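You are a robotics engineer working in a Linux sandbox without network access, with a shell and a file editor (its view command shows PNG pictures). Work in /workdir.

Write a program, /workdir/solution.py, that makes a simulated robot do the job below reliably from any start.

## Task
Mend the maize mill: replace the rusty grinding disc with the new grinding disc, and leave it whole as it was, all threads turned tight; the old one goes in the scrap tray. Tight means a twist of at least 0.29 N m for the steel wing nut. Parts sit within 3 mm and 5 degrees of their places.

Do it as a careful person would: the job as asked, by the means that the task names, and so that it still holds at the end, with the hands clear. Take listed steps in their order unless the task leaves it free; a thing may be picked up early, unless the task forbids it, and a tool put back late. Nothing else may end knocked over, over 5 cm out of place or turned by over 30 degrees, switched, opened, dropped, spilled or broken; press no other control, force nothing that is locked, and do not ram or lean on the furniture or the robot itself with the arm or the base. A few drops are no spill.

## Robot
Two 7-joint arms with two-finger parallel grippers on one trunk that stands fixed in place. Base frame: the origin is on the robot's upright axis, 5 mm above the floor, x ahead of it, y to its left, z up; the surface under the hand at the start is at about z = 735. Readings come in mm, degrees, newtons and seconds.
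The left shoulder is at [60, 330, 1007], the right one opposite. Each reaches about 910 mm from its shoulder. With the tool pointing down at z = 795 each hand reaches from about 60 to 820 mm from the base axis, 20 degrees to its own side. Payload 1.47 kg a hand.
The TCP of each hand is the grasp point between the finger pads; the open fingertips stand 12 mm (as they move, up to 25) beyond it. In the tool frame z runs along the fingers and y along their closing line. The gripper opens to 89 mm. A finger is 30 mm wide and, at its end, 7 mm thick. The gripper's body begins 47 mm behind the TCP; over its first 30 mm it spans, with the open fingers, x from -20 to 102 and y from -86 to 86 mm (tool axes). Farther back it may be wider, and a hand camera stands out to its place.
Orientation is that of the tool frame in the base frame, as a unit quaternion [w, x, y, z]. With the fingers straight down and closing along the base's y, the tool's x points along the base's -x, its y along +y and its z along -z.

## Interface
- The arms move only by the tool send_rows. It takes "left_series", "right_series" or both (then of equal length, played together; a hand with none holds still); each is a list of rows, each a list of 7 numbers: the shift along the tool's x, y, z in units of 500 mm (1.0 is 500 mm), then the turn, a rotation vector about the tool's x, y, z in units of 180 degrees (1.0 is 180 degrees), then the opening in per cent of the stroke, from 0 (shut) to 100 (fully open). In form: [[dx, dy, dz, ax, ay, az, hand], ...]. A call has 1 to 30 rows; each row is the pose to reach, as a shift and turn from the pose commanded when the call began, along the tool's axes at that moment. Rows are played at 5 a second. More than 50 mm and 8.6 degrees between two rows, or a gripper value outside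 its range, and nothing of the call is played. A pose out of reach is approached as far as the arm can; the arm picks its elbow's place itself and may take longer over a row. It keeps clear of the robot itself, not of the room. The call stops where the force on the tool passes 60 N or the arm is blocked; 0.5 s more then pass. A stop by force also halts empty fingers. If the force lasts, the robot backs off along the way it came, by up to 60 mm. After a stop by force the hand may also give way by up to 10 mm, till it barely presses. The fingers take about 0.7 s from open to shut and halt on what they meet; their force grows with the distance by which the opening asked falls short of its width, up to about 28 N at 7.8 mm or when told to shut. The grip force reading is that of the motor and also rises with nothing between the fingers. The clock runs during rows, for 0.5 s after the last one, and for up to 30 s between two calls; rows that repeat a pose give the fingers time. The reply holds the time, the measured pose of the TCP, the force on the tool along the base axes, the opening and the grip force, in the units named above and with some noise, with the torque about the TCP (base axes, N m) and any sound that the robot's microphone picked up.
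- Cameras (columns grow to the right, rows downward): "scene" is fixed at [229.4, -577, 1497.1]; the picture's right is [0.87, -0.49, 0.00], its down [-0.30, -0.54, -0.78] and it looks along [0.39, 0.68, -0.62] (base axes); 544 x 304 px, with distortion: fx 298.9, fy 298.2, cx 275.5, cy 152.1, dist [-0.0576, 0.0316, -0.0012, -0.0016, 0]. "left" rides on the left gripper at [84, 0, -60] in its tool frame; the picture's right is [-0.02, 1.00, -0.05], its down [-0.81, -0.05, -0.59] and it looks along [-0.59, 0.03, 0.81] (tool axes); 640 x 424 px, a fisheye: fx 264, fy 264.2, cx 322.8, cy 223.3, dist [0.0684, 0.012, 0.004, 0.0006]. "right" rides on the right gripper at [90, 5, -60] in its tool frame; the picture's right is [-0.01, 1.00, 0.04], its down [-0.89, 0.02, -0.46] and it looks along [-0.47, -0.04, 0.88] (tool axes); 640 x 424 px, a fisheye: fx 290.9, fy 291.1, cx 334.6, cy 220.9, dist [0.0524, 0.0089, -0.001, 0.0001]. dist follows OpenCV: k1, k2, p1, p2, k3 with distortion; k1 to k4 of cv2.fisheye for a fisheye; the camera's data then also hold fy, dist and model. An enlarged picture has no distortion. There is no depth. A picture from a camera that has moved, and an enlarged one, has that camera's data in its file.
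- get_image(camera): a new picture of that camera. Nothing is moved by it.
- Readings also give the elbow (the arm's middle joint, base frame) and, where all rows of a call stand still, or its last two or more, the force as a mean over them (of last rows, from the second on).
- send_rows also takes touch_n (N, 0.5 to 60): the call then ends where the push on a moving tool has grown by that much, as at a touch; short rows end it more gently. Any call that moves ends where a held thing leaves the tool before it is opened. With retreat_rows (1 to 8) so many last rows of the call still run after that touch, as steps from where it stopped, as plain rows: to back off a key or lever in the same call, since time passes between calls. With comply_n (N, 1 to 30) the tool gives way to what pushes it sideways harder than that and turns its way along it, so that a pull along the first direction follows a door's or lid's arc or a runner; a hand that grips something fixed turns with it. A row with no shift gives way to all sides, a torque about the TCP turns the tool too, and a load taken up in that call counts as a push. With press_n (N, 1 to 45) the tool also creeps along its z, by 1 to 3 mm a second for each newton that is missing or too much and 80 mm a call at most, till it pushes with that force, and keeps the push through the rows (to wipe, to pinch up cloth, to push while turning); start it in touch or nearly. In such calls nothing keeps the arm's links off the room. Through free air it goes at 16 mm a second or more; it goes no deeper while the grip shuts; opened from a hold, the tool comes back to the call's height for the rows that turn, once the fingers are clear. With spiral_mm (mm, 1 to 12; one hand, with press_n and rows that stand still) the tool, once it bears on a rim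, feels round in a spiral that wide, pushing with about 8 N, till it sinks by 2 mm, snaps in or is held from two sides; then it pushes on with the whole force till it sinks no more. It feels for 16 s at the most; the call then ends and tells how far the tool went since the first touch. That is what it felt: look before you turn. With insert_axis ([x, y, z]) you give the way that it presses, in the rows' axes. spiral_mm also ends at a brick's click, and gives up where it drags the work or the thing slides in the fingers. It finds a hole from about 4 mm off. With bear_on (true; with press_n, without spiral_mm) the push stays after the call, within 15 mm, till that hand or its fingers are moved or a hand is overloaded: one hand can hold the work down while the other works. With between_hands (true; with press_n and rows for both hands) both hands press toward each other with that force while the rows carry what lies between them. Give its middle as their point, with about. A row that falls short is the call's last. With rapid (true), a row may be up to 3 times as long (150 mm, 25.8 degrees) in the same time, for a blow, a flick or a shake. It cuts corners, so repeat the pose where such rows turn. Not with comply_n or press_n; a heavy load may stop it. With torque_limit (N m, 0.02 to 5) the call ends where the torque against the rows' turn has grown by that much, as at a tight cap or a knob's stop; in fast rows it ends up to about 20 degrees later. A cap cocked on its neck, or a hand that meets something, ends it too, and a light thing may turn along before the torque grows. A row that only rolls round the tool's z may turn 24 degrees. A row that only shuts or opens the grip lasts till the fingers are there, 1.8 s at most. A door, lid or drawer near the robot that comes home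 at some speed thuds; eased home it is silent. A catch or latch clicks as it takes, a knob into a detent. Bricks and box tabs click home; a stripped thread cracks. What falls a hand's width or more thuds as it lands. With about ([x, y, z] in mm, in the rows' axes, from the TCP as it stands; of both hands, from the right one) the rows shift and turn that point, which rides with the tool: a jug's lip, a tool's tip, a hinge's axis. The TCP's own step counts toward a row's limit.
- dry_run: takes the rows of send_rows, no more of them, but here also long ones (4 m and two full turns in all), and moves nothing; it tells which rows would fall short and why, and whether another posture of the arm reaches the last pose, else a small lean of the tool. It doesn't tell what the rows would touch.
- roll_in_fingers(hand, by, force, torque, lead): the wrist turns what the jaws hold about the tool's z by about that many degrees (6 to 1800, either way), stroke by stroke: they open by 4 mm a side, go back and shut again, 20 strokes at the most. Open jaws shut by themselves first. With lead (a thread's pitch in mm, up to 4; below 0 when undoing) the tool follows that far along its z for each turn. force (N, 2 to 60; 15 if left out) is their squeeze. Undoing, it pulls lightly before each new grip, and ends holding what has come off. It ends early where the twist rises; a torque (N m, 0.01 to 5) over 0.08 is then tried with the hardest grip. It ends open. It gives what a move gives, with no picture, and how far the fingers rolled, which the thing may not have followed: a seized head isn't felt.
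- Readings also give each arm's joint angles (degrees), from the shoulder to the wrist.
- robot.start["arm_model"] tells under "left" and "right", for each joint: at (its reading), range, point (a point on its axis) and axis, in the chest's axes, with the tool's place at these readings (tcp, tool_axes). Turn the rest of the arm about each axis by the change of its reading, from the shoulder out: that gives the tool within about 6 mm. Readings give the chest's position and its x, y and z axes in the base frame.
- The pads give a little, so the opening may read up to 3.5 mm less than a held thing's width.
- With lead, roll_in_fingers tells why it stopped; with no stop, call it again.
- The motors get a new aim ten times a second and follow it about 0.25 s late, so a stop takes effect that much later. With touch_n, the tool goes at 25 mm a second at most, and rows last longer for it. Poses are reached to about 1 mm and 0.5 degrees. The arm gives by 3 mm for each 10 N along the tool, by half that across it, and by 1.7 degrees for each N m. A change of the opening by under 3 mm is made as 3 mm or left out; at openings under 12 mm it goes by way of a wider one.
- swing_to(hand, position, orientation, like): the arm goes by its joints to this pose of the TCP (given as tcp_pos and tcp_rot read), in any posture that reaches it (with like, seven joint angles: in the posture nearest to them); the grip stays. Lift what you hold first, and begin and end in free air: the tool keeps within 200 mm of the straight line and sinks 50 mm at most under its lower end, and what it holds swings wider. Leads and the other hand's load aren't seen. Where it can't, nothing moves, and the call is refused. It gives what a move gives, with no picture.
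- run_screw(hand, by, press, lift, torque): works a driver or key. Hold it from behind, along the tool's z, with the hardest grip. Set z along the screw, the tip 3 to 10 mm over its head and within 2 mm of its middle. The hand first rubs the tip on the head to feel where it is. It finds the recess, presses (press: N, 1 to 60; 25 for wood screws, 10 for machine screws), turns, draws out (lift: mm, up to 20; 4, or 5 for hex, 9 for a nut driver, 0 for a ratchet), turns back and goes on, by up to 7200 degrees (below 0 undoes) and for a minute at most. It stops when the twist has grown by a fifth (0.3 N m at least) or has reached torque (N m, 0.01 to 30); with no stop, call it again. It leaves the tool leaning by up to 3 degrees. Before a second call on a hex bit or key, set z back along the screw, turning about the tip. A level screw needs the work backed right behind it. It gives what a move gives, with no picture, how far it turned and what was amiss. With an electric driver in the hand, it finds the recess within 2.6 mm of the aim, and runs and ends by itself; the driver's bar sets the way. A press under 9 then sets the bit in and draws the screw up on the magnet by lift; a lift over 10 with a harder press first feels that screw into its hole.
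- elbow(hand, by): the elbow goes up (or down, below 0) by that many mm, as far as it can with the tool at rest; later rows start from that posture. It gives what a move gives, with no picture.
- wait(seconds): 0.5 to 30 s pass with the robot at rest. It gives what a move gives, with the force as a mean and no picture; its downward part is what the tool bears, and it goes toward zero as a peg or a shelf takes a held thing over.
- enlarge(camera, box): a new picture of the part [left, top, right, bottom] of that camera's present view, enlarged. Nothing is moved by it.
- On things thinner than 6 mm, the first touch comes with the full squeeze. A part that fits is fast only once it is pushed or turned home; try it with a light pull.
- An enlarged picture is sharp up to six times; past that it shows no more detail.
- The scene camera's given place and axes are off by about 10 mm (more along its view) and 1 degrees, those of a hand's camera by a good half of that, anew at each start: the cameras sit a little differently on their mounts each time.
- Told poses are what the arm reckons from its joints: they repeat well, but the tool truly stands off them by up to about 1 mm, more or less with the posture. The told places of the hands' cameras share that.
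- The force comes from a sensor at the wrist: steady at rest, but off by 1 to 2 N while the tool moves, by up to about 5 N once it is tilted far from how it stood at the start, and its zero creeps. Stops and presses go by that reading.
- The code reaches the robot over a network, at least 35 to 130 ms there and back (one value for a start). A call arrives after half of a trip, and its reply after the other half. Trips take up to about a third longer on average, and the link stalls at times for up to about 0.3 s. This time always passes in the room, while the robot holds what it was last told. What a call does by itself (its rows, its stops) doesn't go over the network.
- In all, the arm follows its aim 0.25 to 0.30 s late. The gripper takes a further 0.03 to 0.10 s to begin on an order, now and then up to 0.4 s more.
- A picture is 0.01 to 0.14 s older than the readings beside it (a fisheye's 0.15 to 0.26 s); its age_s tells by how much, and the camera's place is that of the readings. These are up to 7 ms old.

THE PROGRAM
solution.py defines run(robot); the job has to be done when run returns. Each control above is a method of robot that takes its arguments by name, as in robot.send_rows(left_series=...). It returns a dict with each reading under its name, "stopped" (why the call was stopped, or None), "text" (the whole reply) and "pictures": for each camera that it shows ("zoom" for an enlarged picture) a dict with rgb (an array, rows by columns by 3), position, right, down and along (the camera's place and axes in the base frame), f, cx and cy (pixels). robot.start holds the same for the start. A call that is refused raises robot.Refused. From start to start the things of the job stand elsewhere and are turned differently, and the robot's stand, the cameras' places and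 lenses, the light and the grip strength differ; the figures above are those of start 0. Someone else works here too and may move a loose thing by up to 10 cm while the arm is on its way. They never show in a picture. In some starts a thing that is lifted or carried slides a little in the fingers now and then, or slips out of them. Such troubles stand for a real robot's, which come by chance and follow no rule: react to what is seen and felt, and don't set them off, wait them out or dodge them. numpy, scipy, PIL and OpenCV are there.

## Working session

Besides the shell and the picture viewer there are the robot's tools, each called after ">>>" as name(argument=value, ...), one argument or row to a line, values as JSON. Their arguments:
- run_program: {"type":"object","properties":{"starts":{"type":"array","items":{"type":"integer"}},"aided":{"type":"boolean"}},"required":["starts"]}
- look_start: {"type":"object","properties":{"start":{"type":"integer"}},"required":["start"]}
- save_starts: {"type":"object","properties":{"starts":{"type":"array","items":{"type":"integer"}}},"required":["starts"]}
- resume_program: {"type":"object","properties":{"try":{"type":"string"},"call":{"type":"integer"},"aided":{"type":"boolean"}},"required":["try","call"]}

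Start 0 reads:
time_s: 0.0
left_tcp_pos: [348.7, 178.6, 1226.0]
left_tcp_rot: [0.0, 0.0, 1.0, 0.0]
left_ft_force: [-0.1, -0.1, 0.0]
left_moment: [0.01, -0.02, 0.0]
left_grip_width: 88.7
left_grasp_force: 0.0
left_joint angles: [46.2, -21.7, -12.5, 94.0, -4.8, 107.1, -146.8]
left_elbow: [25.9, 382.1, 1298.0]
right_tcp_pos: [372.6, -120.4, 1128.4]
right_tcp_rot: [0.0, 0.0, 1.0, 0.0]
right_ft_force: [-0.2, 0.1, 0.1]
right_moment: [-0.01, -0.02, 0.0]
right_grip_width: 88.7
right_grasp_force: 0.0
right_joint angles: [57.1, -19.7, -18.2, 109.0, -6.0, 89.7, -140.1]
right_elbow: [46.1, -382.0, 1300.0]
chest position: [-0.1, -0.0, 1006.9]
chest axes: [[1.0, -0.0003, 0.0], [0.0003, 1.0, 0.0], [0.0, 0.0, 1.0]]
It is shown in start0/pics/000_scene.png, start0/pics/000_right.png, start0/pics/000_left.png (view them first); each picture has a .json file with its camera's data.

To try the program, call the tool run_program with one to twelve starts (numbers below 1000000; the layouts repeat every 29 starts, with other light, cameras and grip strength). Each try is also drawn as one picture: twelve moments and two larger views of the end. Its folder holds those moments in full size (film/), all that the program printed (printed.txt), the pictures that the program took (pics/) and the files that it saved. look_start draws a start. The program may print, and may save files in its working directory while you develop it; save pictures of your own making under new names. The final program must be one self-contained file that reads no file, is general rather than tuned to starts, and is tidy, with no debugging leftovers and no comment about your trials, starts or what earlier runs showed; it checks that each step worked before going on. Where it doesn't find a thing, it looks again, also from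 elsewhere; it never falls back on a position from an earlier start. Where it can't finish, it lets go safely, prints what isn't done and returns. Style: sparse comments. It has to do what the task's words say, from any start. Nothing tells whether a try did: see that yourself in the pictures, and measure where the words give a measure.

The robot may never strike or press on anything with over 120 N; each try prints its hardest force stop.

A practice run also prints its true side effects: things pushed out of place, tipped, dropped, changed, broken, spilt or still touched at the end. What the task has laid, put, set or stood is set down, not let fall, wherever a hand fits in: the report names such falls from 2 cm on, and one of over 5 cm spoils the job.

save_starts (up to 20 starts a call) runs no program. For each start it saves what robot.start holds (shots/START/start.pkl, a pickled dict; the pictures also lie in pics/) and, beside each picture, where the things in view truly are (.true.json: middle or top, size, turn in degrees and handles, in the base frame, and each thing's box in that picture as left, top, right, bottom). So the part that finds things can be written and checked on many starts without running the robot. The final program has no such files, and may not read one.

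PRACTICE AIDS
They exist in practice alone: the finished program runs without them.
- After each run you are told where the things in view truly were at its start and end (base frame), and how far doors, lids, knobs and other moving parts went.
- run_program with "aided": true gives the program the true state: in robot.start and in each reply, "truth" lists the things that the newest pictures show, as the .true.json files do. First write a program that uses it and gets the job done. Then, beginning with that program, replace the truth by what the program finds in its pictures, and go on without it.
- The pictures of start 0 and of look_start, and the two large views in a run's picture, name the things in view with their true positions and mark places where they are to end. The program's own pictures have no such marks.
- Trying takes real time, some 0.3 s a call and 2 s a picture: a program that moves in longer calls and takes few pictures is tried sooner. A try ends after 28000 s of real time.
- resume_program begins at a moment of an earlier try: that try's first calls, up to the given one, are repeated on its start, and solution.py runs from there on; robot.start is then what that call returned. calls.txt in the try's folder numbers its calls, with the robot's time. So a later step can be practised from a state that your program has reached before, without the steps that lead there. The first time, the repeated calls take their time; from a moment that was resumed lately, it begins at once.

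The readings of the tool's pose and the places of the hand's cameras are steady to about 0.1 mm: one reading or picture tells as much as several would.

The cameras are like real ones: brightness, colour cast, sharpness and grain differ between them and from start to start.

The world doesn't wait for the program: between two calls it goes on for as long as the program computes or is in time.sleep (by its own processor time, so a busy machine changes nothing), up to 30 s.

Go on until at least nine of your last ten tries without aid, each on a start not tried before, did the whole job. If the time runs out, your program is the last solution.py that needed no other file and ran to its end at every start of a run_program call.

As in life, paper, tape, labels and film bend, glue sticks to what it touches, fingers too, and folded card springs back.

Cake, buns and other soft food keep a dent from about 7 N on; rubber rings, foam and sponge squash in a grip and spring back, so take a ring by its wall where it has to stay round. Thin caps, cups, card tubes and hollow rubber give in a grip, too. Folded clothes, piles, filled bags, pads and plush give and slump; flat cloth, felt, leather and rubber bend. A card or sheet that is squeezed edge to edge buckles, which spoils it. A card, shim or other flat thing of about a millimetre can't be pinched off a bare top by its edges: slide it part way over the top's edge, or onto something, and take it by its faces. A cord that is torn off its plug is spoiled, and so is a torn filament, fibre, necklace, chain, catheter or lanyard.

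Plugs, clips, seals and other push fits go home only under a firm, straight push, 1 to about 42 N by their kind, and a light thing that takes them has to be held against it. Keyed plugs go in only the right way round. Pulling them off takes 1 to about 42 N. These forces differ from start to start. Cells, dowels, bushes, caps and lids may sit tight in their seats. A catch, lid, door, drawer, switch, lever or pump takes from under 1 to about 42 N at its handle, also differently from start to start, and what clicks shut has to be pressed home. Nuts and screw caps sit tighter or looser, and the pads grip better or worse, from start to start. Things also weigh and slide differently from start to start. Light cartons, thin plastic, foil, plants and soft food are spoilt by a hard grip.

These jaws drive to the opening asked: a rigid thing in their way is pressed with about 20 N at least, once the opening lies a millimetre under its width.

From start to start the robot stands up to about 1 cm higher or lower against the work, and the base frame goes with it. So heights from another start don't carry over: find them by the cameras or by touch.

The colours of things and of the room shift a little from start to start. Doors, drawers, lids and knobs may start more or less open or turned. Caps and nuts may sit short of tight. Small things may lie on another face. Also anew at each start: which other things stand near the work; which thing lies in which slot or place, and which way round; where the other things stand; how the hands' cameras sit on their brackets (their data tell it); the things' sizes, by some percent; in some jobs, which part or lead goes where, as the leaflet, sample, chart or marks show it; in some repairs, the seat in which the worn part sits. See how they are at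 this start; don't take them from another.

```bash
cd /workdir; ls -laR . | head -50; cat start0/pics/*.json; nproc; free -g; python3 -c "import cv2, scipy, numpy; print(cv2.__version__, scipy.__version__, numpy.__version__)"; pip list 2>/dev/null
```

```text
.:
total 16
drwxr-xr-x  4 agent agent 4096 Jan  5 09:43 .
drwxr-xr-x 22 root  root  4096 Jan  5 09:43 ..
drwxr-xr-x  2 agent agent 4096 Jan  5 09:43 pics
drwxr-xr-x  3 agent agent 4096 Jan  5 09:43 start0

./pics:
total 8
drwxr-xr-x 2 agent agent 4096 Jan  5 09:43 .
drwxr-xr-x 4 agent agent 4096 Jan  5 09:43 ..

./start0:
total 12
drwxr-xr-x 3 agent agent 4096 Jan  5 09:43 .
drwxr-xr-x 4 agent agent 4096 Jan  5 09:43 ..
drwxr-xr-x 2 agent agent 4096 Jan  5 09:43 pics

./start0/pics:
total 888
drwxr-xr-x 2 agent agent   4096 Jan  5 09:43 .
drwxr-xr-x 3 agent agent   4096 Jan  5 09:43 ..
-rw-r--r-- 1 agent agent    267 Jan  1  1970 000_left.json
-rw-r--r-- 1 agent agent 333194 Jan  1  1970 000_left.png
-rw-r--r-- 1 agent agent    271 Jan  1  1970 000_right.json
-rw-r--r-- 1 agent agent 292535 Jan  1  1970 000_right.png
-rw-r--r-- 1 agent agent    276 Jan  1  1970 000_scene.json
-rw-r--r-- 1 agent agent 254288 Jan  1  1970 000_scene.png
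{"position": [264.4, 178.1, 1286.1], "right": [0.022, 0.9983, 0.0538], "down": [0.8073, -0.0495, 0.588], "along": [0.5897, 0.0305, -0.8071], "f": 264.0, "cx": 322.8, "cy": 223.3, "fy": 264.2, "dist": [0.0684, 0.012, 0.004, 0.0006], "model": "fisheye", "age_s": 0.171}{"position": [282.3, -114.8, 1189.7], "right": [0.006, 0.999, -0.0438], "down": [0.8855, 0.0152, 0.4645], "along": [0.4647, -0.0416, -0.8845], "f": 290.9, "cx": 334.6, "cy": 220.9, "fy": 291.1, "dist": [0.0524, 0.0089, -0.001, 0.0001], "model": "fisheye", "age_s": 0.169}{"position": [229.4, -577.0, 1497.1], "right": [0.8714, -0.4907, 0.0], "down": [-0.3041, -0.5401, -0.7847], "along": [0.385, 0.6838, -0.6199], "f": 298.9, "cx": 275.5, "cy": 152.1, "fy": 298.2, "dist": [-0.0576, 0.0316, -0.0012, -0.0016, 0], "model": "radial", "age_s": 0.087}2
               total        used        free      shared  buff/cache   available
Mem:               3           0           3           0           0           3
Swap:              0           0           0
4.12.0 1.16.1 2.3.5
```

View /workdir/start0/pics/000_scene.png

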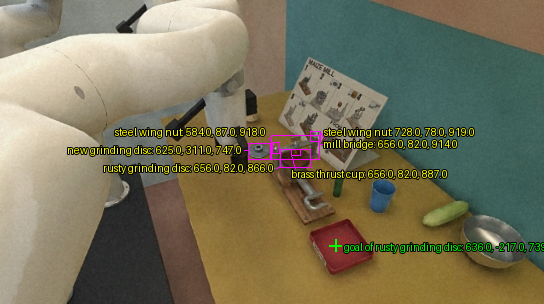

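View /workdir/start0/pics/000_right.png

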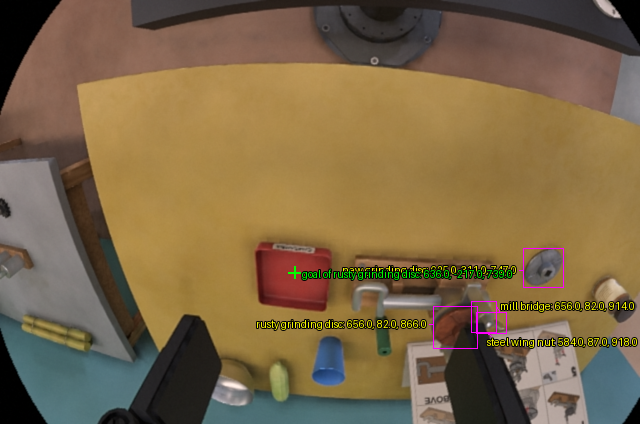

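View /workdir/start0/pics/000_left.png

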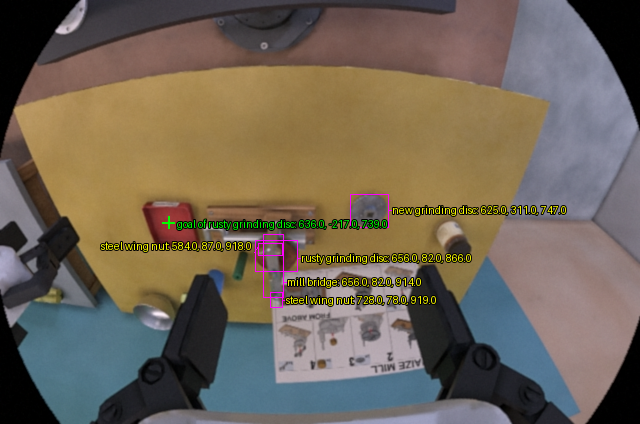

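>>> save_starts(
  starts=[0,1,2,3,4,5,6,7,8,9,10,11,12,13,14,15,16,17,18,19],
)

```text
shots/0: start.pkl, pics/000_scene.true.json, pics/000_right.true.json, pics/000_left.true.json
shots/1: start.pkl, pics/000_scene.true.json, pics/000_right.true.json, pics/000_left.true.json
shots/2: start.pkl, pics/000_scene.true.json, pics/000_right.true.json, pics/000_left.true.json
shots/3: start.pkl, pics/000_scene.true.json, pics/000_right.true.json, pics/000_left.true.json
shots/4: start.pkl, pics/000_scene.true.json, pics/000_right.true.json, pics/000_left.true.json
shots/5: start.pkl, pics/000_scene.true.json, pics/000_right.true.json, pics/000_left.true.json
shots/6: start.pkl, pics/000_scene.true.json, pics/000_right.true.json, pics/000_left.true.json
shots/7: start.pkl, pics/000_scene.true.json, pics/000_right.true.json, pics/000_left.true.json
shots/8: start.pkl, pics/000_scene.true.json, pics/000_right.true.json, pics/000_left.true.json
shots/9: start.pkl, pics/000_scene.true.json, pics/000_right.true.json, pics/000_left.true.json
shots/10: start.pkl, pics/000_scene.true.json, pics/000_right.true.json, pics/000_left.true.json
shots/11: start.pkl, pics/000_scene.true.json, pics/000_right.true.json, pics/000_left.true.json
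shots/12: start.pkl, pics/000_scene.true.json, pics/000_right.true.json, pics/000_left.true.json
shots/13: start.pkl, pics/000_scene.true.json, pics/000_right.true.json, pics/000_left.true.json
shots/14: start.pkl, pics/000_scene.true.json, pics/000_right.true.json, pics/000_left.true.json
shots/15: start.pkl, pics/000_scene.true.json, pics/000_right.true.json, pics/000_left.true.json
shots/16: start.pkl, pics/000_scene.true.json, pics/000_right.true.json, pics/000_left.true.json
shots/17: start.pkl, pics/000_scene.true.json, pics/000_right.true.json, pics/000_left.true.json
shots/18: start.pkl, pics/000_scene.true.json, pics/000_right.true.json, pics/000_left.true.json
shots/19: start.pkl, pics/000_scene.true.json, pics/000_right.true.json, pics/000_left.true.json
```

>>> save_starts(
  starts=[20,21,22,23,24,25,26,27,28,29,30,31,32,33,34,35,36,37,38,39],
)

```text
shots/20: start.pkl, pics/000_scene.true.json, pics/000_right.true.json, pics/000_left.true.json
shots/21: start.pkl, pics/000_scene.true.json, pics/000_right.true.json, pics/000_left.true.json
shots/22: start.pkl, pics/000_scene.true.json, pics/000_right.true.json, pics/000_left.true.json
shots/23: start.pkl, pics/000_scene.true.json, pics/000_right.true.json, pics/000_left.true.json
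shots/24: start.pkl, pics/000_scene.true.json, pics/000_right.true.json, pics/000_left.true.json
shots/25: start.pkl, pics/000_scene.true.json, pics/000_right.true.json, pics/000_left.true.json
shots/26: start.pkl, pics/000_scene.true.json, pics/000_right.true.json, pics/000_left.true.json
shots/27: start.pkl, pics/000_scene.true.json, pics/000_right.true.json, pics/000_left.true.json
shots/28: start.pkl, pics/000_scene.true.json, pics/000_right.true.json, pics/000_left.true.json
shots/29: start.pkl, pics/000_scene.true.json, pics/000_right.true.json, pics/000_left.true.json
shots/30: start.pkl, pics/000_scene.true.json, pics/000_right.true.json, pics/000_left.true.json
shots/31: start.pkl, pics/000_scene.true.json, pics/000_right.true.json, pics/000_left.true.json
shots/32: start.pkl, pics/000_scene.true.json, pics/000_right.true.json, pics/000_left.true.json
shots/33: start.pkl, pics/000_scene.true.json, pics/000_right.true.json, pics/000_left.true.json
shots/34: start.pkl, pics/000_scene.true.json, pics/000_right.true.json, pics/000_left.true.json
shots/35: start.pkl, pics/000_scene.true.json, pics/000_right.true.json, pics/000_left.true.json
shots/36: start.pkl, pics/000_scene.true.json, pics/000_right.true.json, pics/000_left.true.json
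shots/37: start.pkl, pics/000_scene.true.json, pics/000_right.true.json, pics/000_left.true.json
shots/38: start.pkl, pics/000_scene.true.json, pics/000_right.true.json, pics/000_left.true.json
shots/39: start.pkl, pics/000_scene.true.json, pics/000_right.true.json, pics/000_left.true.json
```

```bash
cd /workdir; ls shots/0/pics; cat shots/0/pics/000_left.true.json; echo; python3 -c "
import pickle
d=pickle.load(open('shots/0/start.pkl','rb'))
for k,v in d.items():
    if k=='pictures':
        for c,p in v.items(): print(c,{a:(b if a!='rgb' else b.shape) for a,b in p.items()})
    else: print(k,v)
"
```

```text
000_left.json
000_left.png
000_left.true.json
000_right.json
000_right.png
000_right.true.json
000_scene.json
000_scene.png
000_scene.true.json
{"time_s": 0.0, "things": [{"name": "new grinding disc", "centre": [625.0, 311.0, 747.0], "size": [96.0, 96.0, 23.0], "yaw": -102.0, "tilt": 0, "foot_top_z": [735.0, 758.0], "box": [350, 194, 388, 227]}, {"name": "brass thrust cup", "centre": [656.0, 82.0, 887.0], "size": [26.0, 26.0, 19.0], "yaw": -93.0, "tilt": 0, "foot_top_z": [877.0, 897.0]}, {"name": "mill bridge", "centre": [656.0, 82.0, 914.0], "size": [26.0, 170.0, 61.0], "yaw": -93.0, "tilt": 0, "foot_top_z": [884.0, 945.0], "box": [263, 234, 283, 297]}, {"name": "steel wing nut", "centre": [584.0, 87.0, 918.0], "size": [45.0, 20.0, 21.0], "yaw": -93.0, "tilt": 0, "foot_top_z": [908.0, 929.0], "box": [258, 243, 282, 255]}, {"name": "steel wing nut", "centre": [728.0, 78.0, 919.0], "size": [45.0, 20.0, 21.0], "yaw": -158.0, "tilt": 0, "foot_top_z": [909.0, 930.0], "box": [270, 292, 282, 307]}, {"name": "rusty grinding disc", "centre": [656.0, 82.0, 866.0], "size": [96.0, 96.0, 23.0], "yaw": -93.0, "tilt": 0, "foot_top_z": [854.0, 877.0], "box": [255, 240, 297,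 271]}, {"name": "scrap", "top": [636.0, -217.0, 739.0], "size": [134.0, 134.0], "yaw": -96.0}]}
stopped None
text time_s: 0.0
left_tcp_pos: [348.7, 178.6, 1226.0]
left_tcp_rot: [0.0, 0.0, 1.0, 0.0]
left_ft_force: [-0.1, -0.1, 0.0]
left_moment: [0.01, -0.02, 0.0]
left_grip_width: 88.7
left_grasp_force: 0.0
left_joint angles: [46.2, -21.7, -12.5, 94.0, -4.8, 107.1, -146.8]
left_elbow: [25.9, 382.1, 1298.0]
right_tcp_pos: [372.6, -120.4, 1128.4]
right_tcp_rot: [0.0, 0.0, 1.0, 0.0]
right_ft_force: [-0.2, 0.1, 0.1]
right_moment: [-0.01, -0.02, 0.0]
right_grip_width: 88.7
right_grasp_force: 0.0
right_joint angles: [57.1, -19.7, -18.2, 109.0, -6.0, 89.7, -140.1]
right_elbow: [46.1, -382.0, 1300.0]
chest position: [-0.1, -0.0, 1006.9]
chest axes: [[1.0, -0.0003, 0.0], [0.0003, 1.0, 0.0], [0.0, 0.0, 1.0]]
time_s 0.0
left_tcp_pos [348.7, 178.6, 1226.0]
left_tcp_rot [0.0, 0.0, 1.0, 0.0]
left_ft_force [-0.1, -0.1, 0.0]
left_moment [0.01, -0.02, 0.0]
left_grip_width 88.7
left_grasp_force 0.0
left_joint angles [46.2, -21.7, -12.5, 94.0, -4.8, 107.1, -146.8]
left_elbow [25.9, 382.1, 1298.0]
right_tcp_pos [372.6, -120.4, 1128.4]
right_tcp_rot [0.0, 0.0, 1.0, 0.0]
right_ft_force [-0.2, 0.1, 0.1]
right_moment [-0.01, -0.02, 0.0]
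right_grip_width 88.7
right_grasp_force 0.0
right_joint angles [57.1, -19.7, -18.2, 109.0, -6.0, 89.7, -140.1]
right_elbow [46.1, -382.0, 1300.0]
chest position [-0.1, -0.0, 1006.9]
chest axes [[1.0, -0.0003, 0.0], [0.0003, 1.0, 0.0], [0.0, 0.0, 1.0]]
scene {'position': array([ 229.4, -577. , 1497.1]), 'right': array([ 0.8714, -0.4907,  0.    ]), 'down': array([-0.3041, -0.5401, -0.7847]), 'along': array([ 0.385 ,  0.6838, -0.6199]), 'f': 298.9, 'cx': 275.5, 'cy': 152.1, 'fy': 298.2, 'dist': array([-0.0576,  0.0316, -0.0012, -0.0016,  0.    ]), 'model': 'radial', 'age_s': 0.087, 'rgb': (304, 544, 3)}
right {'position': array([ 282.3, -114.8, 1189.7]), 'right': array([ 0.006 ,  0.999 , -0.0438]), 'down': array([0.8855, 0.0152, 0.4645]), 'along': array([ 0.4647, -0.0416, -0.8845]), 'f': 290.9, 'cx': 334.6, 'cy': 220.9, 'fy': 291.1, 'dist': array([ 0.0524,  0.0089, -0.001 ,  0.0001]), 'model': 'fisheye', 'age_s': 0.169, 'rgb': (424, 640, 3)}
left {'position': array([ 264.4,  178.1, 1286.1]), 'right': array([0.022 , 0.9983, 0.0538]), 'down': array([ 0.8073, -0.0495,  0.588 ]), 'along': array([ 0.5897,  0.0305, -0.8071]), 'f': 264.0, 'cx': 322.8, 'cy': 223.3, 'fy': 264.2, 'dist': array([0.0684, 0.012 , 0.004 , 0.0006]), 'model': 'fisheye', 'age_s': 0.171, 'rgb': (424, 640, 3)}
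arm_model {'left': {'at': [46.2, -21.66, -12.48, 93.99, -4.8, 107.14, -146.84], 'range': [[-175.0, 175.0], [-116.0, 118.0], [-175.0, 175.0], [-3.0, 181.0], [-175.0, 175.0], [-95.0, 178.0], [-175.0, 175.0]], 'point': [[60.0, 330.0, 0.0], [60.0, 330.0, 0.0], [-14.8, 408.0, 272.3], [26.3, 381.5, 291.2], [284.8, 220.3, 466.0], [284.8, 220.3, 466.0], [348.4, 178.8, 369.0]], 'axis': [[0.0, 0.0, -1.0], [0.7218, 0.6921, 0.0], [0.2554, -0.2664, -0.9294], [0.5658, 0.8207, -0.0798], [-0.7999, 0.5228, -0.2947], [0.547, 0.8371, 0.0003], [-0.0002, -0.0002, 1.0]], 'slides': [False, False, False, False, False, False, False], 'tcp': [348.5, 178.8, 219.2], 'tool_axes': [[-1.0, -0.0001, -0.0002], [-0.0001, 1.0, 0.0002], [0.0002, 0.0002, -1.0]]}, 'right': {'at': [57.06, -19.66, -18.24, 109.0, -6.04, 89.7, -140.15], 'range': [[-175.0, 175.0], [-116.0, 118.0], [-175.0, 175.0], [-3.0, 181.0], [-175.0, 175.0], [-95.0, 178.0], [-175.0, 175.0]], 'point': [[60.0, -330.0, 0.0], [60.0, -330.0, 0.0], [6.4, -412.7, 275.9], [45.7, -382.3, 292.7], [314.2, -168.9, 368.2], [314.2, -168.9, 368.2], [372.6, -120.1, 271.3]], 'axis': [[0.0, 0.0, 1.0], [-0.8392, 0.5438, 0.0], [-0.183, -0.2824, 0.9417], [-0.6368, 0.7638, 0.1053], [0.7678, 0.6407, -0.0045], [-0.6407, 0.7678, 0.0001], [0.0005, 0.0006, -1.0]], 'slides': [False, False, False, False, False, False, False], 'tcp': [372.7, -120.1, 121.5], 'tool_axes': [[-1.0, 0.0001, -0.0005], [0.0001, 1.0, 0.0006], [0.0005, 0.0006, -1.0]]}}
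```

```bash
cd /workdir; mkdir -p dev; cat > dev/summ.py <<'E'
import json,pickle,sys
def truth(s):
    T={}
    for c in ('scene','left','right'):
        for t in json.load(open(f'shots/{s}/pics/000_{c}.true.json'))['things']:
            k=(t['name'],tuple(t.get('centre',t.get('top'))))
            T[k]=t
    return list(T.values())
if __name__=='__main__':
  for s in range(40):
    d=pickle.load(open(f'shots/{s}/start.pkl','rb'))
    print(s,d['left_tcp_pos'],d['right_tcp_pos'],d['pictures']['scene']['position'])
    print('   ',' | '.join(f"{t['name'][:7]} {[int(v) for v in t.get('centre',t.get('top'))]} {[int(v) for v in t['size']]} {int(t['yaw'])}{'T%d'%t['tilt'] if t.get('tilt') else ''}".replace(', ',',') for t in truth(s)))
E
python3 dev/summ.py
```

```text
0 [348.7, 178.6, 1226.0] [372.6, -120.4, 1128.4] [ 229.4 -577.  1497.1]
    new gri [625,311,747] [96,96,23] -102 | brass t [656,82,887] [26,26,19] -93 | mill br [656,82,914] [26,170,61] -93 | steel w [584,87,918] [45,20,21] -93 | steel w [728,78,919] [45,20,21] -158 | rusty g [656,82,866] [96,96,23] -93 | scrap [636,-217,739] [134,134] -96
1 [362.6, 149.1, 1122.5] [357.9, -159.3, 1162.2] [ 387.6  694.8 1601.5]
    new gri [534,101,758] [90,90,22] -101 | brass t [649,14,890] [24,24,18] -88 | mill br [649,14,916] [24,160,57] -88 | steel w [581,12,922] [42,19,20] 70 | steel w [717,16,920] [42,19,20] -88 | rusty g [649,14,870] [90,90,22] -88 | scrap [529,-307,752] [140,140] -74
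2 [379.7, 337.0, 1209.1] [391.0, -25.8, 1150.3] [ 168.4  969.3 1436.4]
    new gri [464,495,751] [86,86,21] 23 | brass t [579,209,877] [23,23,17] -86 | mill br [579,209,901] [23,153,55] -86 | steel w [514,204,907] [40,18,19] 109 | steel w [644,214,905] [40,18,19] 60 | rusty g [579,209,858] [86,86,21] -86 | scrap [681,-72,744] [149,149] -74
3 [360.3, 152.9, 1111.3] [346.2, -184.0, 1187.9] [ 302.6  591.3 1645.1]
    new gri [737,180,754] [84,84,21] 107 | brass t [636,11,878] [22,22,17] -96 | mill br [636,11,902] [22,150,54] -96 | steel w [573,18,906] [39,18,19] -96 | steel w [700,5,906] [39,18,19] -96 | rusty g [636,11,859] [84,84,21] -96 | scrap [604,-235,748] [136,136] -100 | toilet  [569,281,792] [104,104,95] -72
4 [354.1, 167.1, 1202.5] [366.6, -136.7, 1110.7] [ 301.9  707.5 1695.4]
    new gri [485,67,752] [88,88,22] 50 | brass t [642,91,882] [24,24,18] -84 | mill br [642,91,907] [24,157,56] -84 | steel w [576,84,911] [41,19,20] -84 | steel w [709,98,913] [41,19,20] -174 | rusty g [642,91,862] [88,88,22] -84 | scrap [700,-177,745] [154,154] -66
5 [404.5, 225.1, 1152.8] [369.8, -130.2, 1181.9] [ 160.2  733.4 1730.3]
    new gri [580,335,749] [87,87,21] -42 | brass t [653,108,878] [23,23,17] -91 | mill br [653,108,903] [23,155,56] -91 | steel w [587,109,906] [41,18,19] -91 | steel w [719,106,906] [41,18,19] -91 | rusty g [653,108,858] [87,87,21] -91 | scrap [716,-231,743] [154,154] -60
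6 [358.8, 156.7, 1175.8] [372.1, -121.8, 1156.2] [ 261.4 -530.2 1734. ]
    new gri [394,127,759] [86,86,21] 134 | brass t [641,69,885] [23,23,17] -85 | mill br [641,69,910] [23,153,55] -85 | steel w [576,63,915] [40,18,19] 107 | steel w [706,75,914] [40,18,19] -147 | rusty g [641,69,866] [86,86,21] -85 | scrap [651,-249,753] [136,136] -71
7 [349.1, 177.4, 1196.8] [349.5, -176.9, 1168.0] [ 252.3  594.4 1781.7]
    new gri [644,220,742] [86,86,21] 2 | brass t [575,32,868] [23,23,17] -89 | mill br [575,32,893] [23,153,55] -89 | steel w [510,31,896] [40,18,19] -89 | steel w [640,33,897] [40,18,19] 61 | rusty g [575,32,849] [86,86,21] -89 | scrap [671,-286,735] [148,148] -76
8 [331.2, 207.7, 1179.4] [376.1, -109.7, 1227.1] [ 332.7  995.2 1570. ]
    new gri [805,92,748] [95,95,23] 180 | brass t [638,103,887] [25,25,19] -96 | mill br [638,103,914] [25,168,60] -96 | steel w [567,111,918] [44,20,21] -96 | steel w [709,96,918] [44,20,21] -96 | rusty g [638,103,866] [95,95,23] -96 | scrap [744,-160,740] [153,153] -59 | box of  [501,340,787] [80,28,100] 55
9 [349.0, 178.2, 1151.9] [367.9, -134.2, 1208.6] [ 295.   875.1 1634.9]
    new gri [425,153,750] [91,91,22] -107 | brass t [603,123,884] [24,24,18] -94 | mill br [603,123,910] [24,163,58] -94 | steel w [534,128,914] [43,19,20] -94 | steel w [672,118,914] [43,19,20] -94 | rusty g [603,123,864] [91,91,22] -94 | scrap [606,-180,743] [151,151] -47
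10 [355.2, 164.5, 1135.8] [359.9, -153.2, 1212.2] [ 455.7  965.9 1515.1]
    new gri [448,241,751] [97,97,24] 63 | brass t [627,64,894] [26,26,19] -89 | mill br [627,64,921] [26,173,62] -89 | steel w [554,63,926] [45,21,22] -89 | steel w [701,65,926] [45,21,22] -89 | rusty g [627,64,872] [97,97,24] -89 | scrap [651,-233,743] [142,142] -74
11 [387.3, 253.9, 1167.5] [378.3, -101.6, 1220.7] [ 266.5 -437.8 1720. ]
    new gri [457,132,752] [90,90,22] 114 | brass t [644,135,884] [24,24,18] -93 | mill br [644,135,910] [24,160,58] -93 | steel w [576,139,914] [42,19,20] -93 | steel w [712,132,914] [42,19,20] -93 | rusty g [644,135,864] [90,90,22] -93 | scrap [698,-193,745] [154,154] -91 | bottle  [597,317,871] [84,84,260] -11
12 [356.5, 162.4, 1211.2] [362.8, -146.9, 1166.3] [ 130.3  510.1 1766.4]
    new gri [517,254,748] [91,91,22] 21 | brass t [598,86,882] [24,24,18] -89 | mill br [598,86,908] [24,162,58] -89 | steel w [530,85,912] [43,19,20] 29 | steel w [667,88,913] [43,19,20] -69 | rusty g [598,86,862] [91,91,22] -89 | scrap [577,-237,741] [143,143] -108
13 [318.2, 227.9, 1188.0] [319.1, -26.5, 1215.0] [ 278.1 -390.4 1673.8]
    new gri [593,332,754] [88,88,22] -130 | brass t [633,162,883] [23,23,18] -90 | mill br [633,162,909] [23,157,56] -90 | steel w [566,162,914] [41,19,20] -33 | steel w [699,163,912] [41,19,20] -90 | rusty g [633,162,864] [88,88,22] -90 | scrap [579,-135,748] [137,137] -111 | bottle  [428,459,873] [84,84,260] -44
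14 [328.2, 214.8, 1198.5] [374.0, -115.7, 1103.6] [ 308.2  851.4 1657.7]
    new gri [479,101,741] [85,85,21] -168 | brass t [627,108,866] [23,23,17] -96 | mill br [627,108,890] [23,151,54] -96 | steel w [563,114,895] [40,18,19] 138 | steel w [691,101,896] [40,18,19] -160 | rusty g [627,108,847] [85,85,21] -96 | scrap [618,-183,735] [137,137] -119 | scrap t [618,-183,746] [143,143,29] -119
15 [359.9, 154.8, 1214.1] [359.2, -155.1, 1209.4] [-181.  -210.9 1582.3]
    new gri [479,153,749] [89,89,22] -52 | brass t [646,99,880] [24,24,18] -91 | mill br [646,99,906] [24,159,57] -91 | steel w [578,100,909] [42,19,20] -91 | steel w [713,97,909] [42,19,20] -91 | rusty g [646,99,860] [89,89,22] -91 | scrap [744,-218,742] [152,152] -91
16 [355.5, 163.6, 1133.0] [381.0, -90.0, 1202.2] [ 257.1  876.9 1559.4]
    new gri [781,27,742] [86,86,21] -115 | brass t [619,126,867] [23,23,17] -86 | mill br [619,126,892] [23,152,55] -86 | steel w [555,122,895] [40,18,19] -86 | steel w [684,131,895] [40,18,19] -86 | rusty g [619,126,848] [86,86,21] -86 | scrap [593,-161,735] [144,144] -64
17 [335.5, 202.0, 1185.1] [370.3, -126.5, 1196.9] [ 536.  -605.9 1529.2]
    new gri [460,32,757] [89,89,22] -150 | brass t [595,167,886] [24,24,18] -83 | mill br [595,167,912] [24,157,57] -83 | steel w [529,159,915] [41,19,20] -83 | steel w [662,175,916] [41,19,20] 41 | rusty g [595,167,867] [89,89,22] -83 | scrap [499,-147,750] [138,138] -60
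18 [321.0, 224.7, 1179.8] [373.6, -116.7, 1170.8] [-143.9 -178.8 1547.5]
    new gri [501,160,752] [88,88,21] -131 | brass t [637,152,880] [23,23,18] -94 | mill br [637,152,905] [23,156,56] -94 | steel w [571,157,911] [41,18,19] -10 | steel w [703,147,911] [41,18,19] 149 | rusty g [637,152,861] [88,88,21] -94 | scrap [492,-101,745] [148,148] -99 | scrap t [492,-101,755] [154,154,27] -99
19 [357.8, 157.2, 1206.6] [364.0, -144.7, 1178.8] [ 398.6 -581.4 1639.8]
    new gri [639,356,747] [87,87,21] 21 | brass t [627,44,874] [23,23,17] -89 | mill br [627,44,899] [23,154,55] -89 | steel w [561,43,905] [41,18,19] 116 | steel w [692,45,905] [41,18,19] 147 | rusty g [627,44,855] [87,87,21] -89 | scrap [704,-237,740] [149,149] -85
20 [366.0, 283.5, 1135.6] [376.2, -109.2, 1135.4] [ 219.5  901.3 1630.1]
    new gri [483,413,747] [93,93,23] -45 | brass t [663,130,883] [25,25,19] -85 | mill br [663,130,910] [25,165,59] -85 | steel w [593,124,915] [43,20,21] 7 | steel w [733,136,916] [43,20,21] 44 | rusty g [663,130,863] [93,93,23] -85 | scrap [709,-222,739] [145,145] -91 | press p [616,266,781] [28,28,91] 146
21 [346.4, 184.6, 1194.2] [379.4, -97.0, 1152.5] [ 258.  1055.8 1962.4]
    new gri [551,257,755] [93,93,23] -24 | brass t [629,75,891] [25,25,19] -85 | mill br [629,75,918] [25,165,59] -85 | steel w [559,69,921] [43,20,21] -85 | steel w [699,80,923] [43,20,21] -81 | rusty g [629,75,870] [93,93,23] -85 | scrap [524,-185,747] [151,151] -95 | scrap t [524,-185,757] [157,157,26] -95
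22 [343.8, 187.4, 1112.9] [386.4, -60.2, 1166.7] [ 157.9  936.4 1547.1]
    new gri [386,69,743] [83,83,20] -63 | brass t [601,144,865] [22,22,17] -92 | mill br [601,144,889] [22,148,53] -92 | steel w [538,147,893] [39,18,19] -92 | steel w [663,142,893] [39,18,19] 86 | rusty g [601,144,847] [83,83,20] -92 | scrap [686,-114,737] [136,136] -52
23 [346.2, 182.8, 1120.5] [375.9, -109.9, 1174.6] [ 215.7 -645.6 1471.4]
    new gri [420,267,758] [84,84,21] 133 | brass t [603,121,881] [23,23,17] -95 | mill br [603,121,905] [23,150,54] -95 | steel w [539,126,911] [39,18,19] 82 | steel w [666,116,909] [39,18,19] -95 | rusty g [603,121,863] [84,84,21] -95 | scrap [544,-193,751] [138,138] -49
24 [370.2, 126.7, 1160.2] [352.7, -170.4, 1195.6] [ 152.9  754.  1496.1]
    new gri [501,194,744] [92,92,23] -115 | brass t [570,2,879] [25,25,18] -89 | mill br [570,2,906] [25,164,59] -89 | steel w [500,1,909] [43,19,20] -89 | steel w [640,3,909] [43,19,20] -89 | rusty g [570,2,859] [92,92,23] -89 | scrap [476,-266,737] [147,147] -111
25 [345.3, 184.2, 1116.2] [377.6, -103.3, 1128.7] [ 386.4  838.6 1446.3]
    new gri [542,269,758] [87,87,21] 147 | brass t [633,49,885] [23,23,17] -92 | mill br [633,49,910] [23,154,55] -92 | steel w [568,52,914] [40,18,19] -92 | steel w [699,47,916] [40,18,19] -142 | rusty g [633,49,866] [87,87,21] -92 | scrap [577,-204,752] [143,143] -105 | scrap t [577,-204,762] [149,149,28] -105
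26 [325.1, 217.4, 1157.8] [380.2, -91.8, 1208.4] [ 282.7  853.6 1644.2]
    new gri [495,218,749] [86,86,21] 162 | brass t [618,130,876] [23,23,17] -93 | mill br [618,130,901] [23,154,55] -93 | steel w [553,134,905] [40,18,19] -93 | steel w [683,126,905] [40,18,19] 39 | rusty g [618,130,857] [86,86,21] -93 | scrap [636,-190,743] [134,134] -96
27 [344.6, 186.6, 1168.9] [356.7, -161.4, 1195.6] [  58.8  860.  1952.4]
    new gri [478,125,746] [95,95,23] 64 | brass t [618,75,885] [25,25,19] -91 | mill br [618,75,912] [25,168,60] -91 | steel w [547,77,916] [44,20,21] -91 | steel w [690,74,916] [44,20,21] -91 | rusty g [618,75,864] [95,95,23] -91 | scrap [493,-209,738] [145,145] -42
28 [457.8, 66.5, 1159.5] [317.1, -230.1, 1151.3] [ 457.6  704.6 1728.8]
    new gri [472,-119,743] [88,88,22] -79 | brass t [626,-28,872] [23,23,18] -96 | mill br [626,-28,897] [23,157,56] -96 | steel w [560,-20,902] [41,19,20] -1 | steel w [692,-35,901] [41,19,20] -96 | rusty g [626,-28,852] [88,88,22] -96 | scrap [534,-360,736] [145,145] -63
29 [332.2, 207.7, 1225.8] [380.2, -93.1, 1197.4] [ 382.2 -533.4 1624. ]
    new gri [625,311,747] [96,96,23] -102 | brass t [656,82,887] [26,26,19] -93 | mill br [656,82,914] [26,170,61] -93 | steel w [584,87,918] [45,20,21] -93 | steel w [728,78,919] [45,20,21] -158 | rusty g [656,82,866] [96,96,23] -93 | scrap [636,-217,739] [134,134] -96
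30 [361.6, 149.1, 1165.1] [358.6, -158.1, 1177.6] [ 318.8 -755.1 1528. ]
    new gri [534,101,758] [90,90,22] -101 | brass t [649,14,890] [24,24,18] -88 | mill br [649,14,916] [24,160,57] -88 | steel w [581,12,922] [42,19,20] 70 | steel w [717,16,920] [42,19,20] -88 | rusty g [649,14,870] [90,90,22] -88 | scrap [529,-307,752] [140,140] -74
31 [472.3, 465.0, 1124.1] [320.3, -10.7, 1200.3] [ 154.9 1063.1 1193.4]
    new gri [463,496,751] [86,86,21] 23 | brass t [579,209,877] [23,23,17] -86 | mill br [579,209,901] [23,153,55] -86 | steel w [514,204,907] [40,18,19] 109 | steel w [644,214,905] [40,18,19] 60 | rusty g [579,209,858] [86,86,21] -86 | scrap [681,-72,744] [149,149] -74
32 [368.5, 131.5, 1160.9] [366.9, -137.2, 1161.2] [ 318.7  924.7 1830.8]
    new gri [737,180,754] [84,84,21] 107 | brass t [636,11,878] [22,22,17] -96 | mill br [636,11,902] [22,150,54] -96 | steel w [573,18,906] [39,18,19] -96 | steel w [700,5,906] [39,18,19] -96 | rusty g [636,11,859] [84,84,21] -96 | scrap [604,-235,748] [136,136] -100 | toilet  [569,281,792] [104,104,95] -72
33 [358.4, 158.4, 1129.3] [379.2, -100.2, 1206.1] [ 223.6 -488.5 1684.8]
    new gri [485,67,752] [88,88,22] 50 | brass t [642,91,882] [24,24,18] -84 | mill br [642,91,907] [24,157,56] -84 | steel w [576,84,911] [41,19,20] -84 | steel w [709,98,913] [41,19,20] -174 | rusty g [642,91,862] [88,88,22] -84 | scrap [700,-177,745] [154,154] -66
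34 [341.6, 191.8, 1140.8] [366.7, -136.9, 1105.6] [ 168.8  758.2 1715.2]
    new gri [580,335,749] [87,87,21] -42 | brass t [653,108,878] [23,23,17] -91 | mill br [653,108,903] [23,155,56] -91 | steel w [587,109,906] [41,18,19] -91 | steel w [719,106,906] [41,18,19] -91 | rusty g [653,108,858] [87,87,21] -91 | scrap [716,-231,743] [154,154] -60
35 [361.0, 151.4, 1207.6] [372.5, -120.7, 1167.1] [ 160.5  707.3 1653.9]
    new gri [394,127,759] [86,86,21] 134 | brass t [641,69,885] [23,23,17] -85 | mill br [641,69,910] [23,153,55] -85 | steel w [576,63,915] [40,18,19] 107 | steel w [706,75,914] [40,18,19] -147 | rusty g [641,69,866] [86,86,21] -85 | scrap [651,-249,753] [136,136] -71
36 [344.1, 187.8, 1143.9] [363.2, -147.6, 1199.3] [ 334.8  883.2 1523.4]
    new gri [644,220,742] [86,86,21] 2 | brass t [575,32,868] [23,23,17] -89 | mill br [575,32,893] [23,153,55] -89 | steel w [510,31,896] [40,18,19] -89 | steel w [640,33,897] [40,18,19] 61 | rusty g [575,32,849] [86,86,21] -89 | scrap [671,-286,735] [148,148] -76
37 [349.1, 176.2, 1131.0] [378.8, -99.2, 1137.5] [ 298.1 1038.4 1485.2]
    new gri [805,91,748] [95,95,23] 180 | brass t [638,103,887] [25,25,19] -96 | mill br [638,103,914] [25,168,60] -96 | steel w [567,110,918] [44,20,21] -96 | steel w [709,95,918] [44,20,21] -96 | rusty g [638,103,866] [95,95,23] -96 | scrap [744,-160,740] [153,153] -59 | press p [576,264,782] [28,28,91] -168
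38 [324.1, 219.6, 1157.3] [384.6, -74.9, 1184.8] [ 137.7  737.8 1701.6]
    new gri [425,153,750] [91,91,22] -107 | brass t [603,123,884] [24,24,18] -94 | mill br [603,123,910] [24,163,58] -94 | steel w [534,128,914] [43,19,20] -94 | steel w [672,118,914] [43,19,20] -94 | rusty g [603,123,864] [91,91,22] -94 | scrap [606,-180,743] [151,151] -47
39 [396.1, 240.2, 1148.5] [378.0, -101.8, 1208.1] [ 291.7  848.4 1647.3]
    new gri [448,241,751] [97,97,24] 63 | brass t [627,64,894] [26,26,19] -89 | mill br [627,64,921] [26,173,62] -89 | steel w [554,63,926] [45,21,22] -89 | steel w [701,65,926] [45,21,22] -89 | rusty g [627,64,872] [97,97,24] -89 | scrap [651,-233,743] [142,142] -74 | toilet  [559,451,786] [104,104,95] 82
```

```bash
cd /workdir; cat > dev/sheet.py <<'E'
import sys,cv2,numpy as np
def sheet(files,out,cols=3,scale=1.0,labels=None):
    ims=[cv2.imread(f) if isinstance(f,str) else f for f in files]
    h=max(i.shape[0] for i in ims);w=max(i.shape[1] for i in ims)
    rows=(len(ims)+cols-1)//cols
    S=np.zeros((rows*h,cols*w,3),np.uint8)
    for k,i in enumerate(ims):
        i=i.copy()
        lab=labels[k] if labels else (files[k][-28:] if isinstance(files[k],str) else str(k))
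        cv2.putText(i,lab,(3,14),0,0.45,(0,255,0),1)
        S[k//cols*h:k//cols*h+i.shape[0],k%cols*w:k%cols*w+i.shape[1]]=i
    if scale!=1:S=cv2.resize(S,None,fx=scale,fy=scale,interpolation=cv2.INTER_AREA if scale<1 else cv2.INTER_CUBIC)
    cv2.imwrite(out,S)
if __name__=='__main__':
    sheet(sys.argv[4:],sys.argv[1],int(sys.argv[2]),float(sys.argv[3]))
E
python3 dev/sheet.py dev/s.jpg 3 0.9 shots/{1,2,3,8,11,13,16,22,28}/pics/000_left.png
```

```text
(no output)
```

View /workdir/dev/s.jpg

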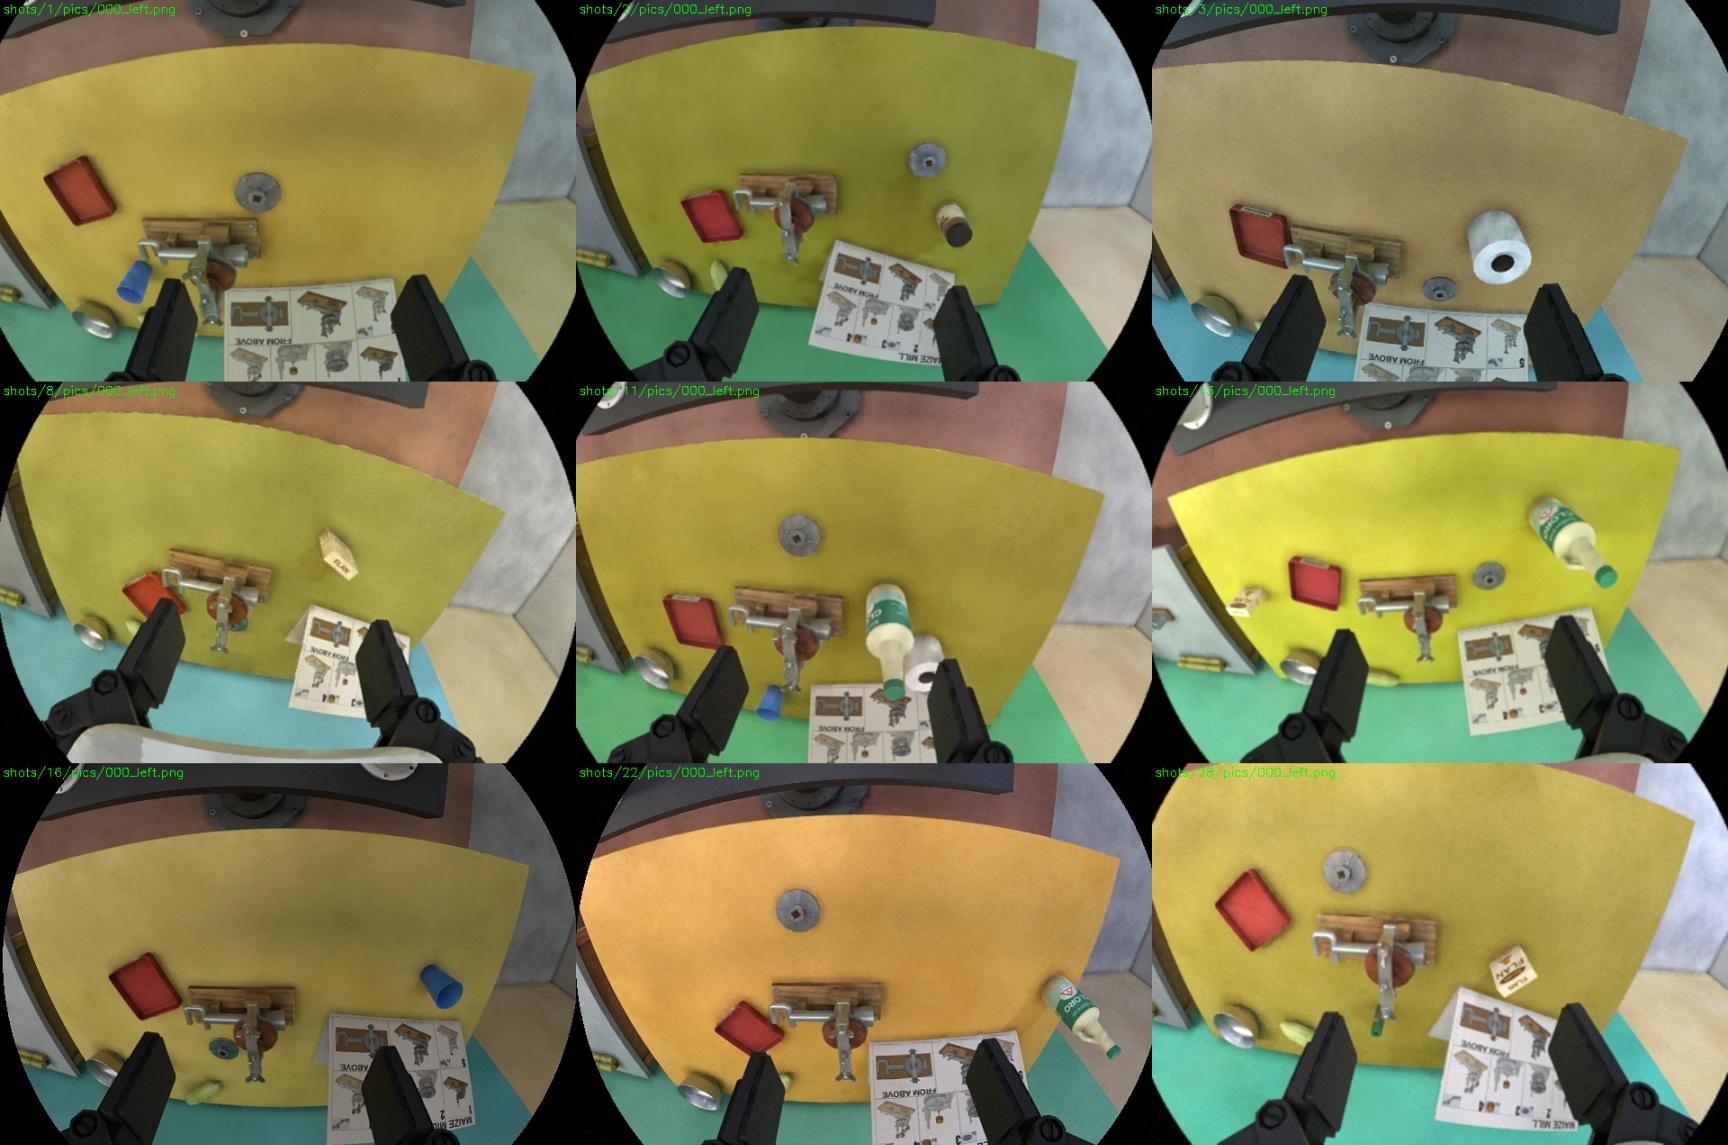

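```bash
cd /workdir; cat > dev/base.py <<'E'
import numpy as np, cv2, pickle
from scipy.spatial.transform import Rotation as Rot

def quat_R(q):
    return Rot.from_quat([q[1], q[2], q[3], q[0]]).as_matrix()
def R_quat(R):
    x, y, z, w = Rot.from_matrix(R).as_quat()
    return [float(w), float(x), float(y), float(z)]
def Rz(a): return Rot.from_euler('z', a, degrees=True).as_matrix()
def Ry(a): return Rot.from_euler('y', a, degrees=True).as_matrix()
def Rx(a): return Rot.from_euler('x', a, degrees=True).as_matrix()
DOWN = np.diag([-1., 1., -1.])
def down(yaw): return Rz(yaw) @ DOWN

class Arm:
    def __init__(s, robot, side):
        s.r, s.side = robot, side
        s.take(robot.start)
        s.grip = 100. if s.width > 85 else s.width / .89
    def take(s, o):
        s.o = o
        s.p = np.array(o[s.side + '_tcp_pos']); s.R = quat_R(o[s.side + '_tcp_rot'])
        s.width = o[s.side + '_grip_width']; s.f = np.array(o[s.side + '_ft_force'])
        s.m = np.array(o[s.side + '_moment']); s.q = o[s.side + '_joint angles']
        return o
    def rows(s, p, R, grip, step=45., turn=8.):
        d = s.R.T @ (np.array(p, float) - s.p); rv = np.degrees(Rot.from_matrix(s.R.T @ R).as_rotvec())
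        n = int(max(1, np.ceil(np.linalg.norm(d) / step), np.ceil(np.linalg.norm(rv) / turn)))
        n = min(n, 30)
        return [[*map(float, d * k / n / 500), *map(float, rv * k / n / 180), float(grip)] for k in range(1, n + 1)]
    def send(s, rows, **kw):
        return s.take(s.r.send_rows(**{s.side + '_series': rows}, **kw))
    def move(s, p, R=None, width=None, step=45., turn=8., **kw):
        if width is not None: s.grip = min(100, width / .89)
        return s.send(s.rows(p, s.R if R is None else R, s.grip, step, turn), **kw)
    def jaws(s, width):
        s.grip = min(100, width / .89)
        return s.send([[0, 0, 0, 0, 0, 0, float(s.grip)]])
    def say(s, t):
        print(t, s.p, 'w', s.width, 'f', s.f, 'm', s.m, 'q', s.q, s.o['stopped'], 't', s.o['time_s'])
E
cat dev/base.py > solution.py; cat >> solution.py <<'E'

def run(robot):
    L = Arm(robot, 'left'); Rr = Arm(robot, 'right')
    pic = robot.start['pictures']['left']
    cp = L.R.T @ (pic['position'] - L.p); ca = L.R.T @ pic['along']
    def look(target, R, dist, boxes=()):
        p = np.array(target) - R @ ca * dist - R @ cp
        o = L.move(p, R); L.say('look'); print(o['text'], list(o['pictures']))
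        robot.get_image(camera='left')
        for b in boxes:
            o = robot.enlarge(camera='left', box=b)
            print({k: (v if k != 'rgb' else v.shape) for k, v in o['pictures']['zoom'].items()}, o['text'])
    Rr.move([330, -330, 1128])
    look([850, 250, 850], Ry(-20) @ down(0), 420, [[200, 120, 440, 330], [320,120,480,230], [320,210,480,320],[180,120,340,230], [180,210,340,320]])
    look([656, 82, 890], down(0), 260, [[240, 140, 400, 300]])
    look([656, 82, 890], down(-90), 260, [[200, 140, 440, 300]])
    look([656, 82, 890], Rz(-90) @ Ry(-30) @ down(0), 260, [[200, 140, 440, 300]])
    look([656, 82, 890], Rz(-90) @ Ry(35) @ down(0), 260, [[200, 140, 440, 300]])
    look([625, 311, 747], down(-90), 280, [[260, 170, 380, 280]])
E
```

```text
(no output)
```

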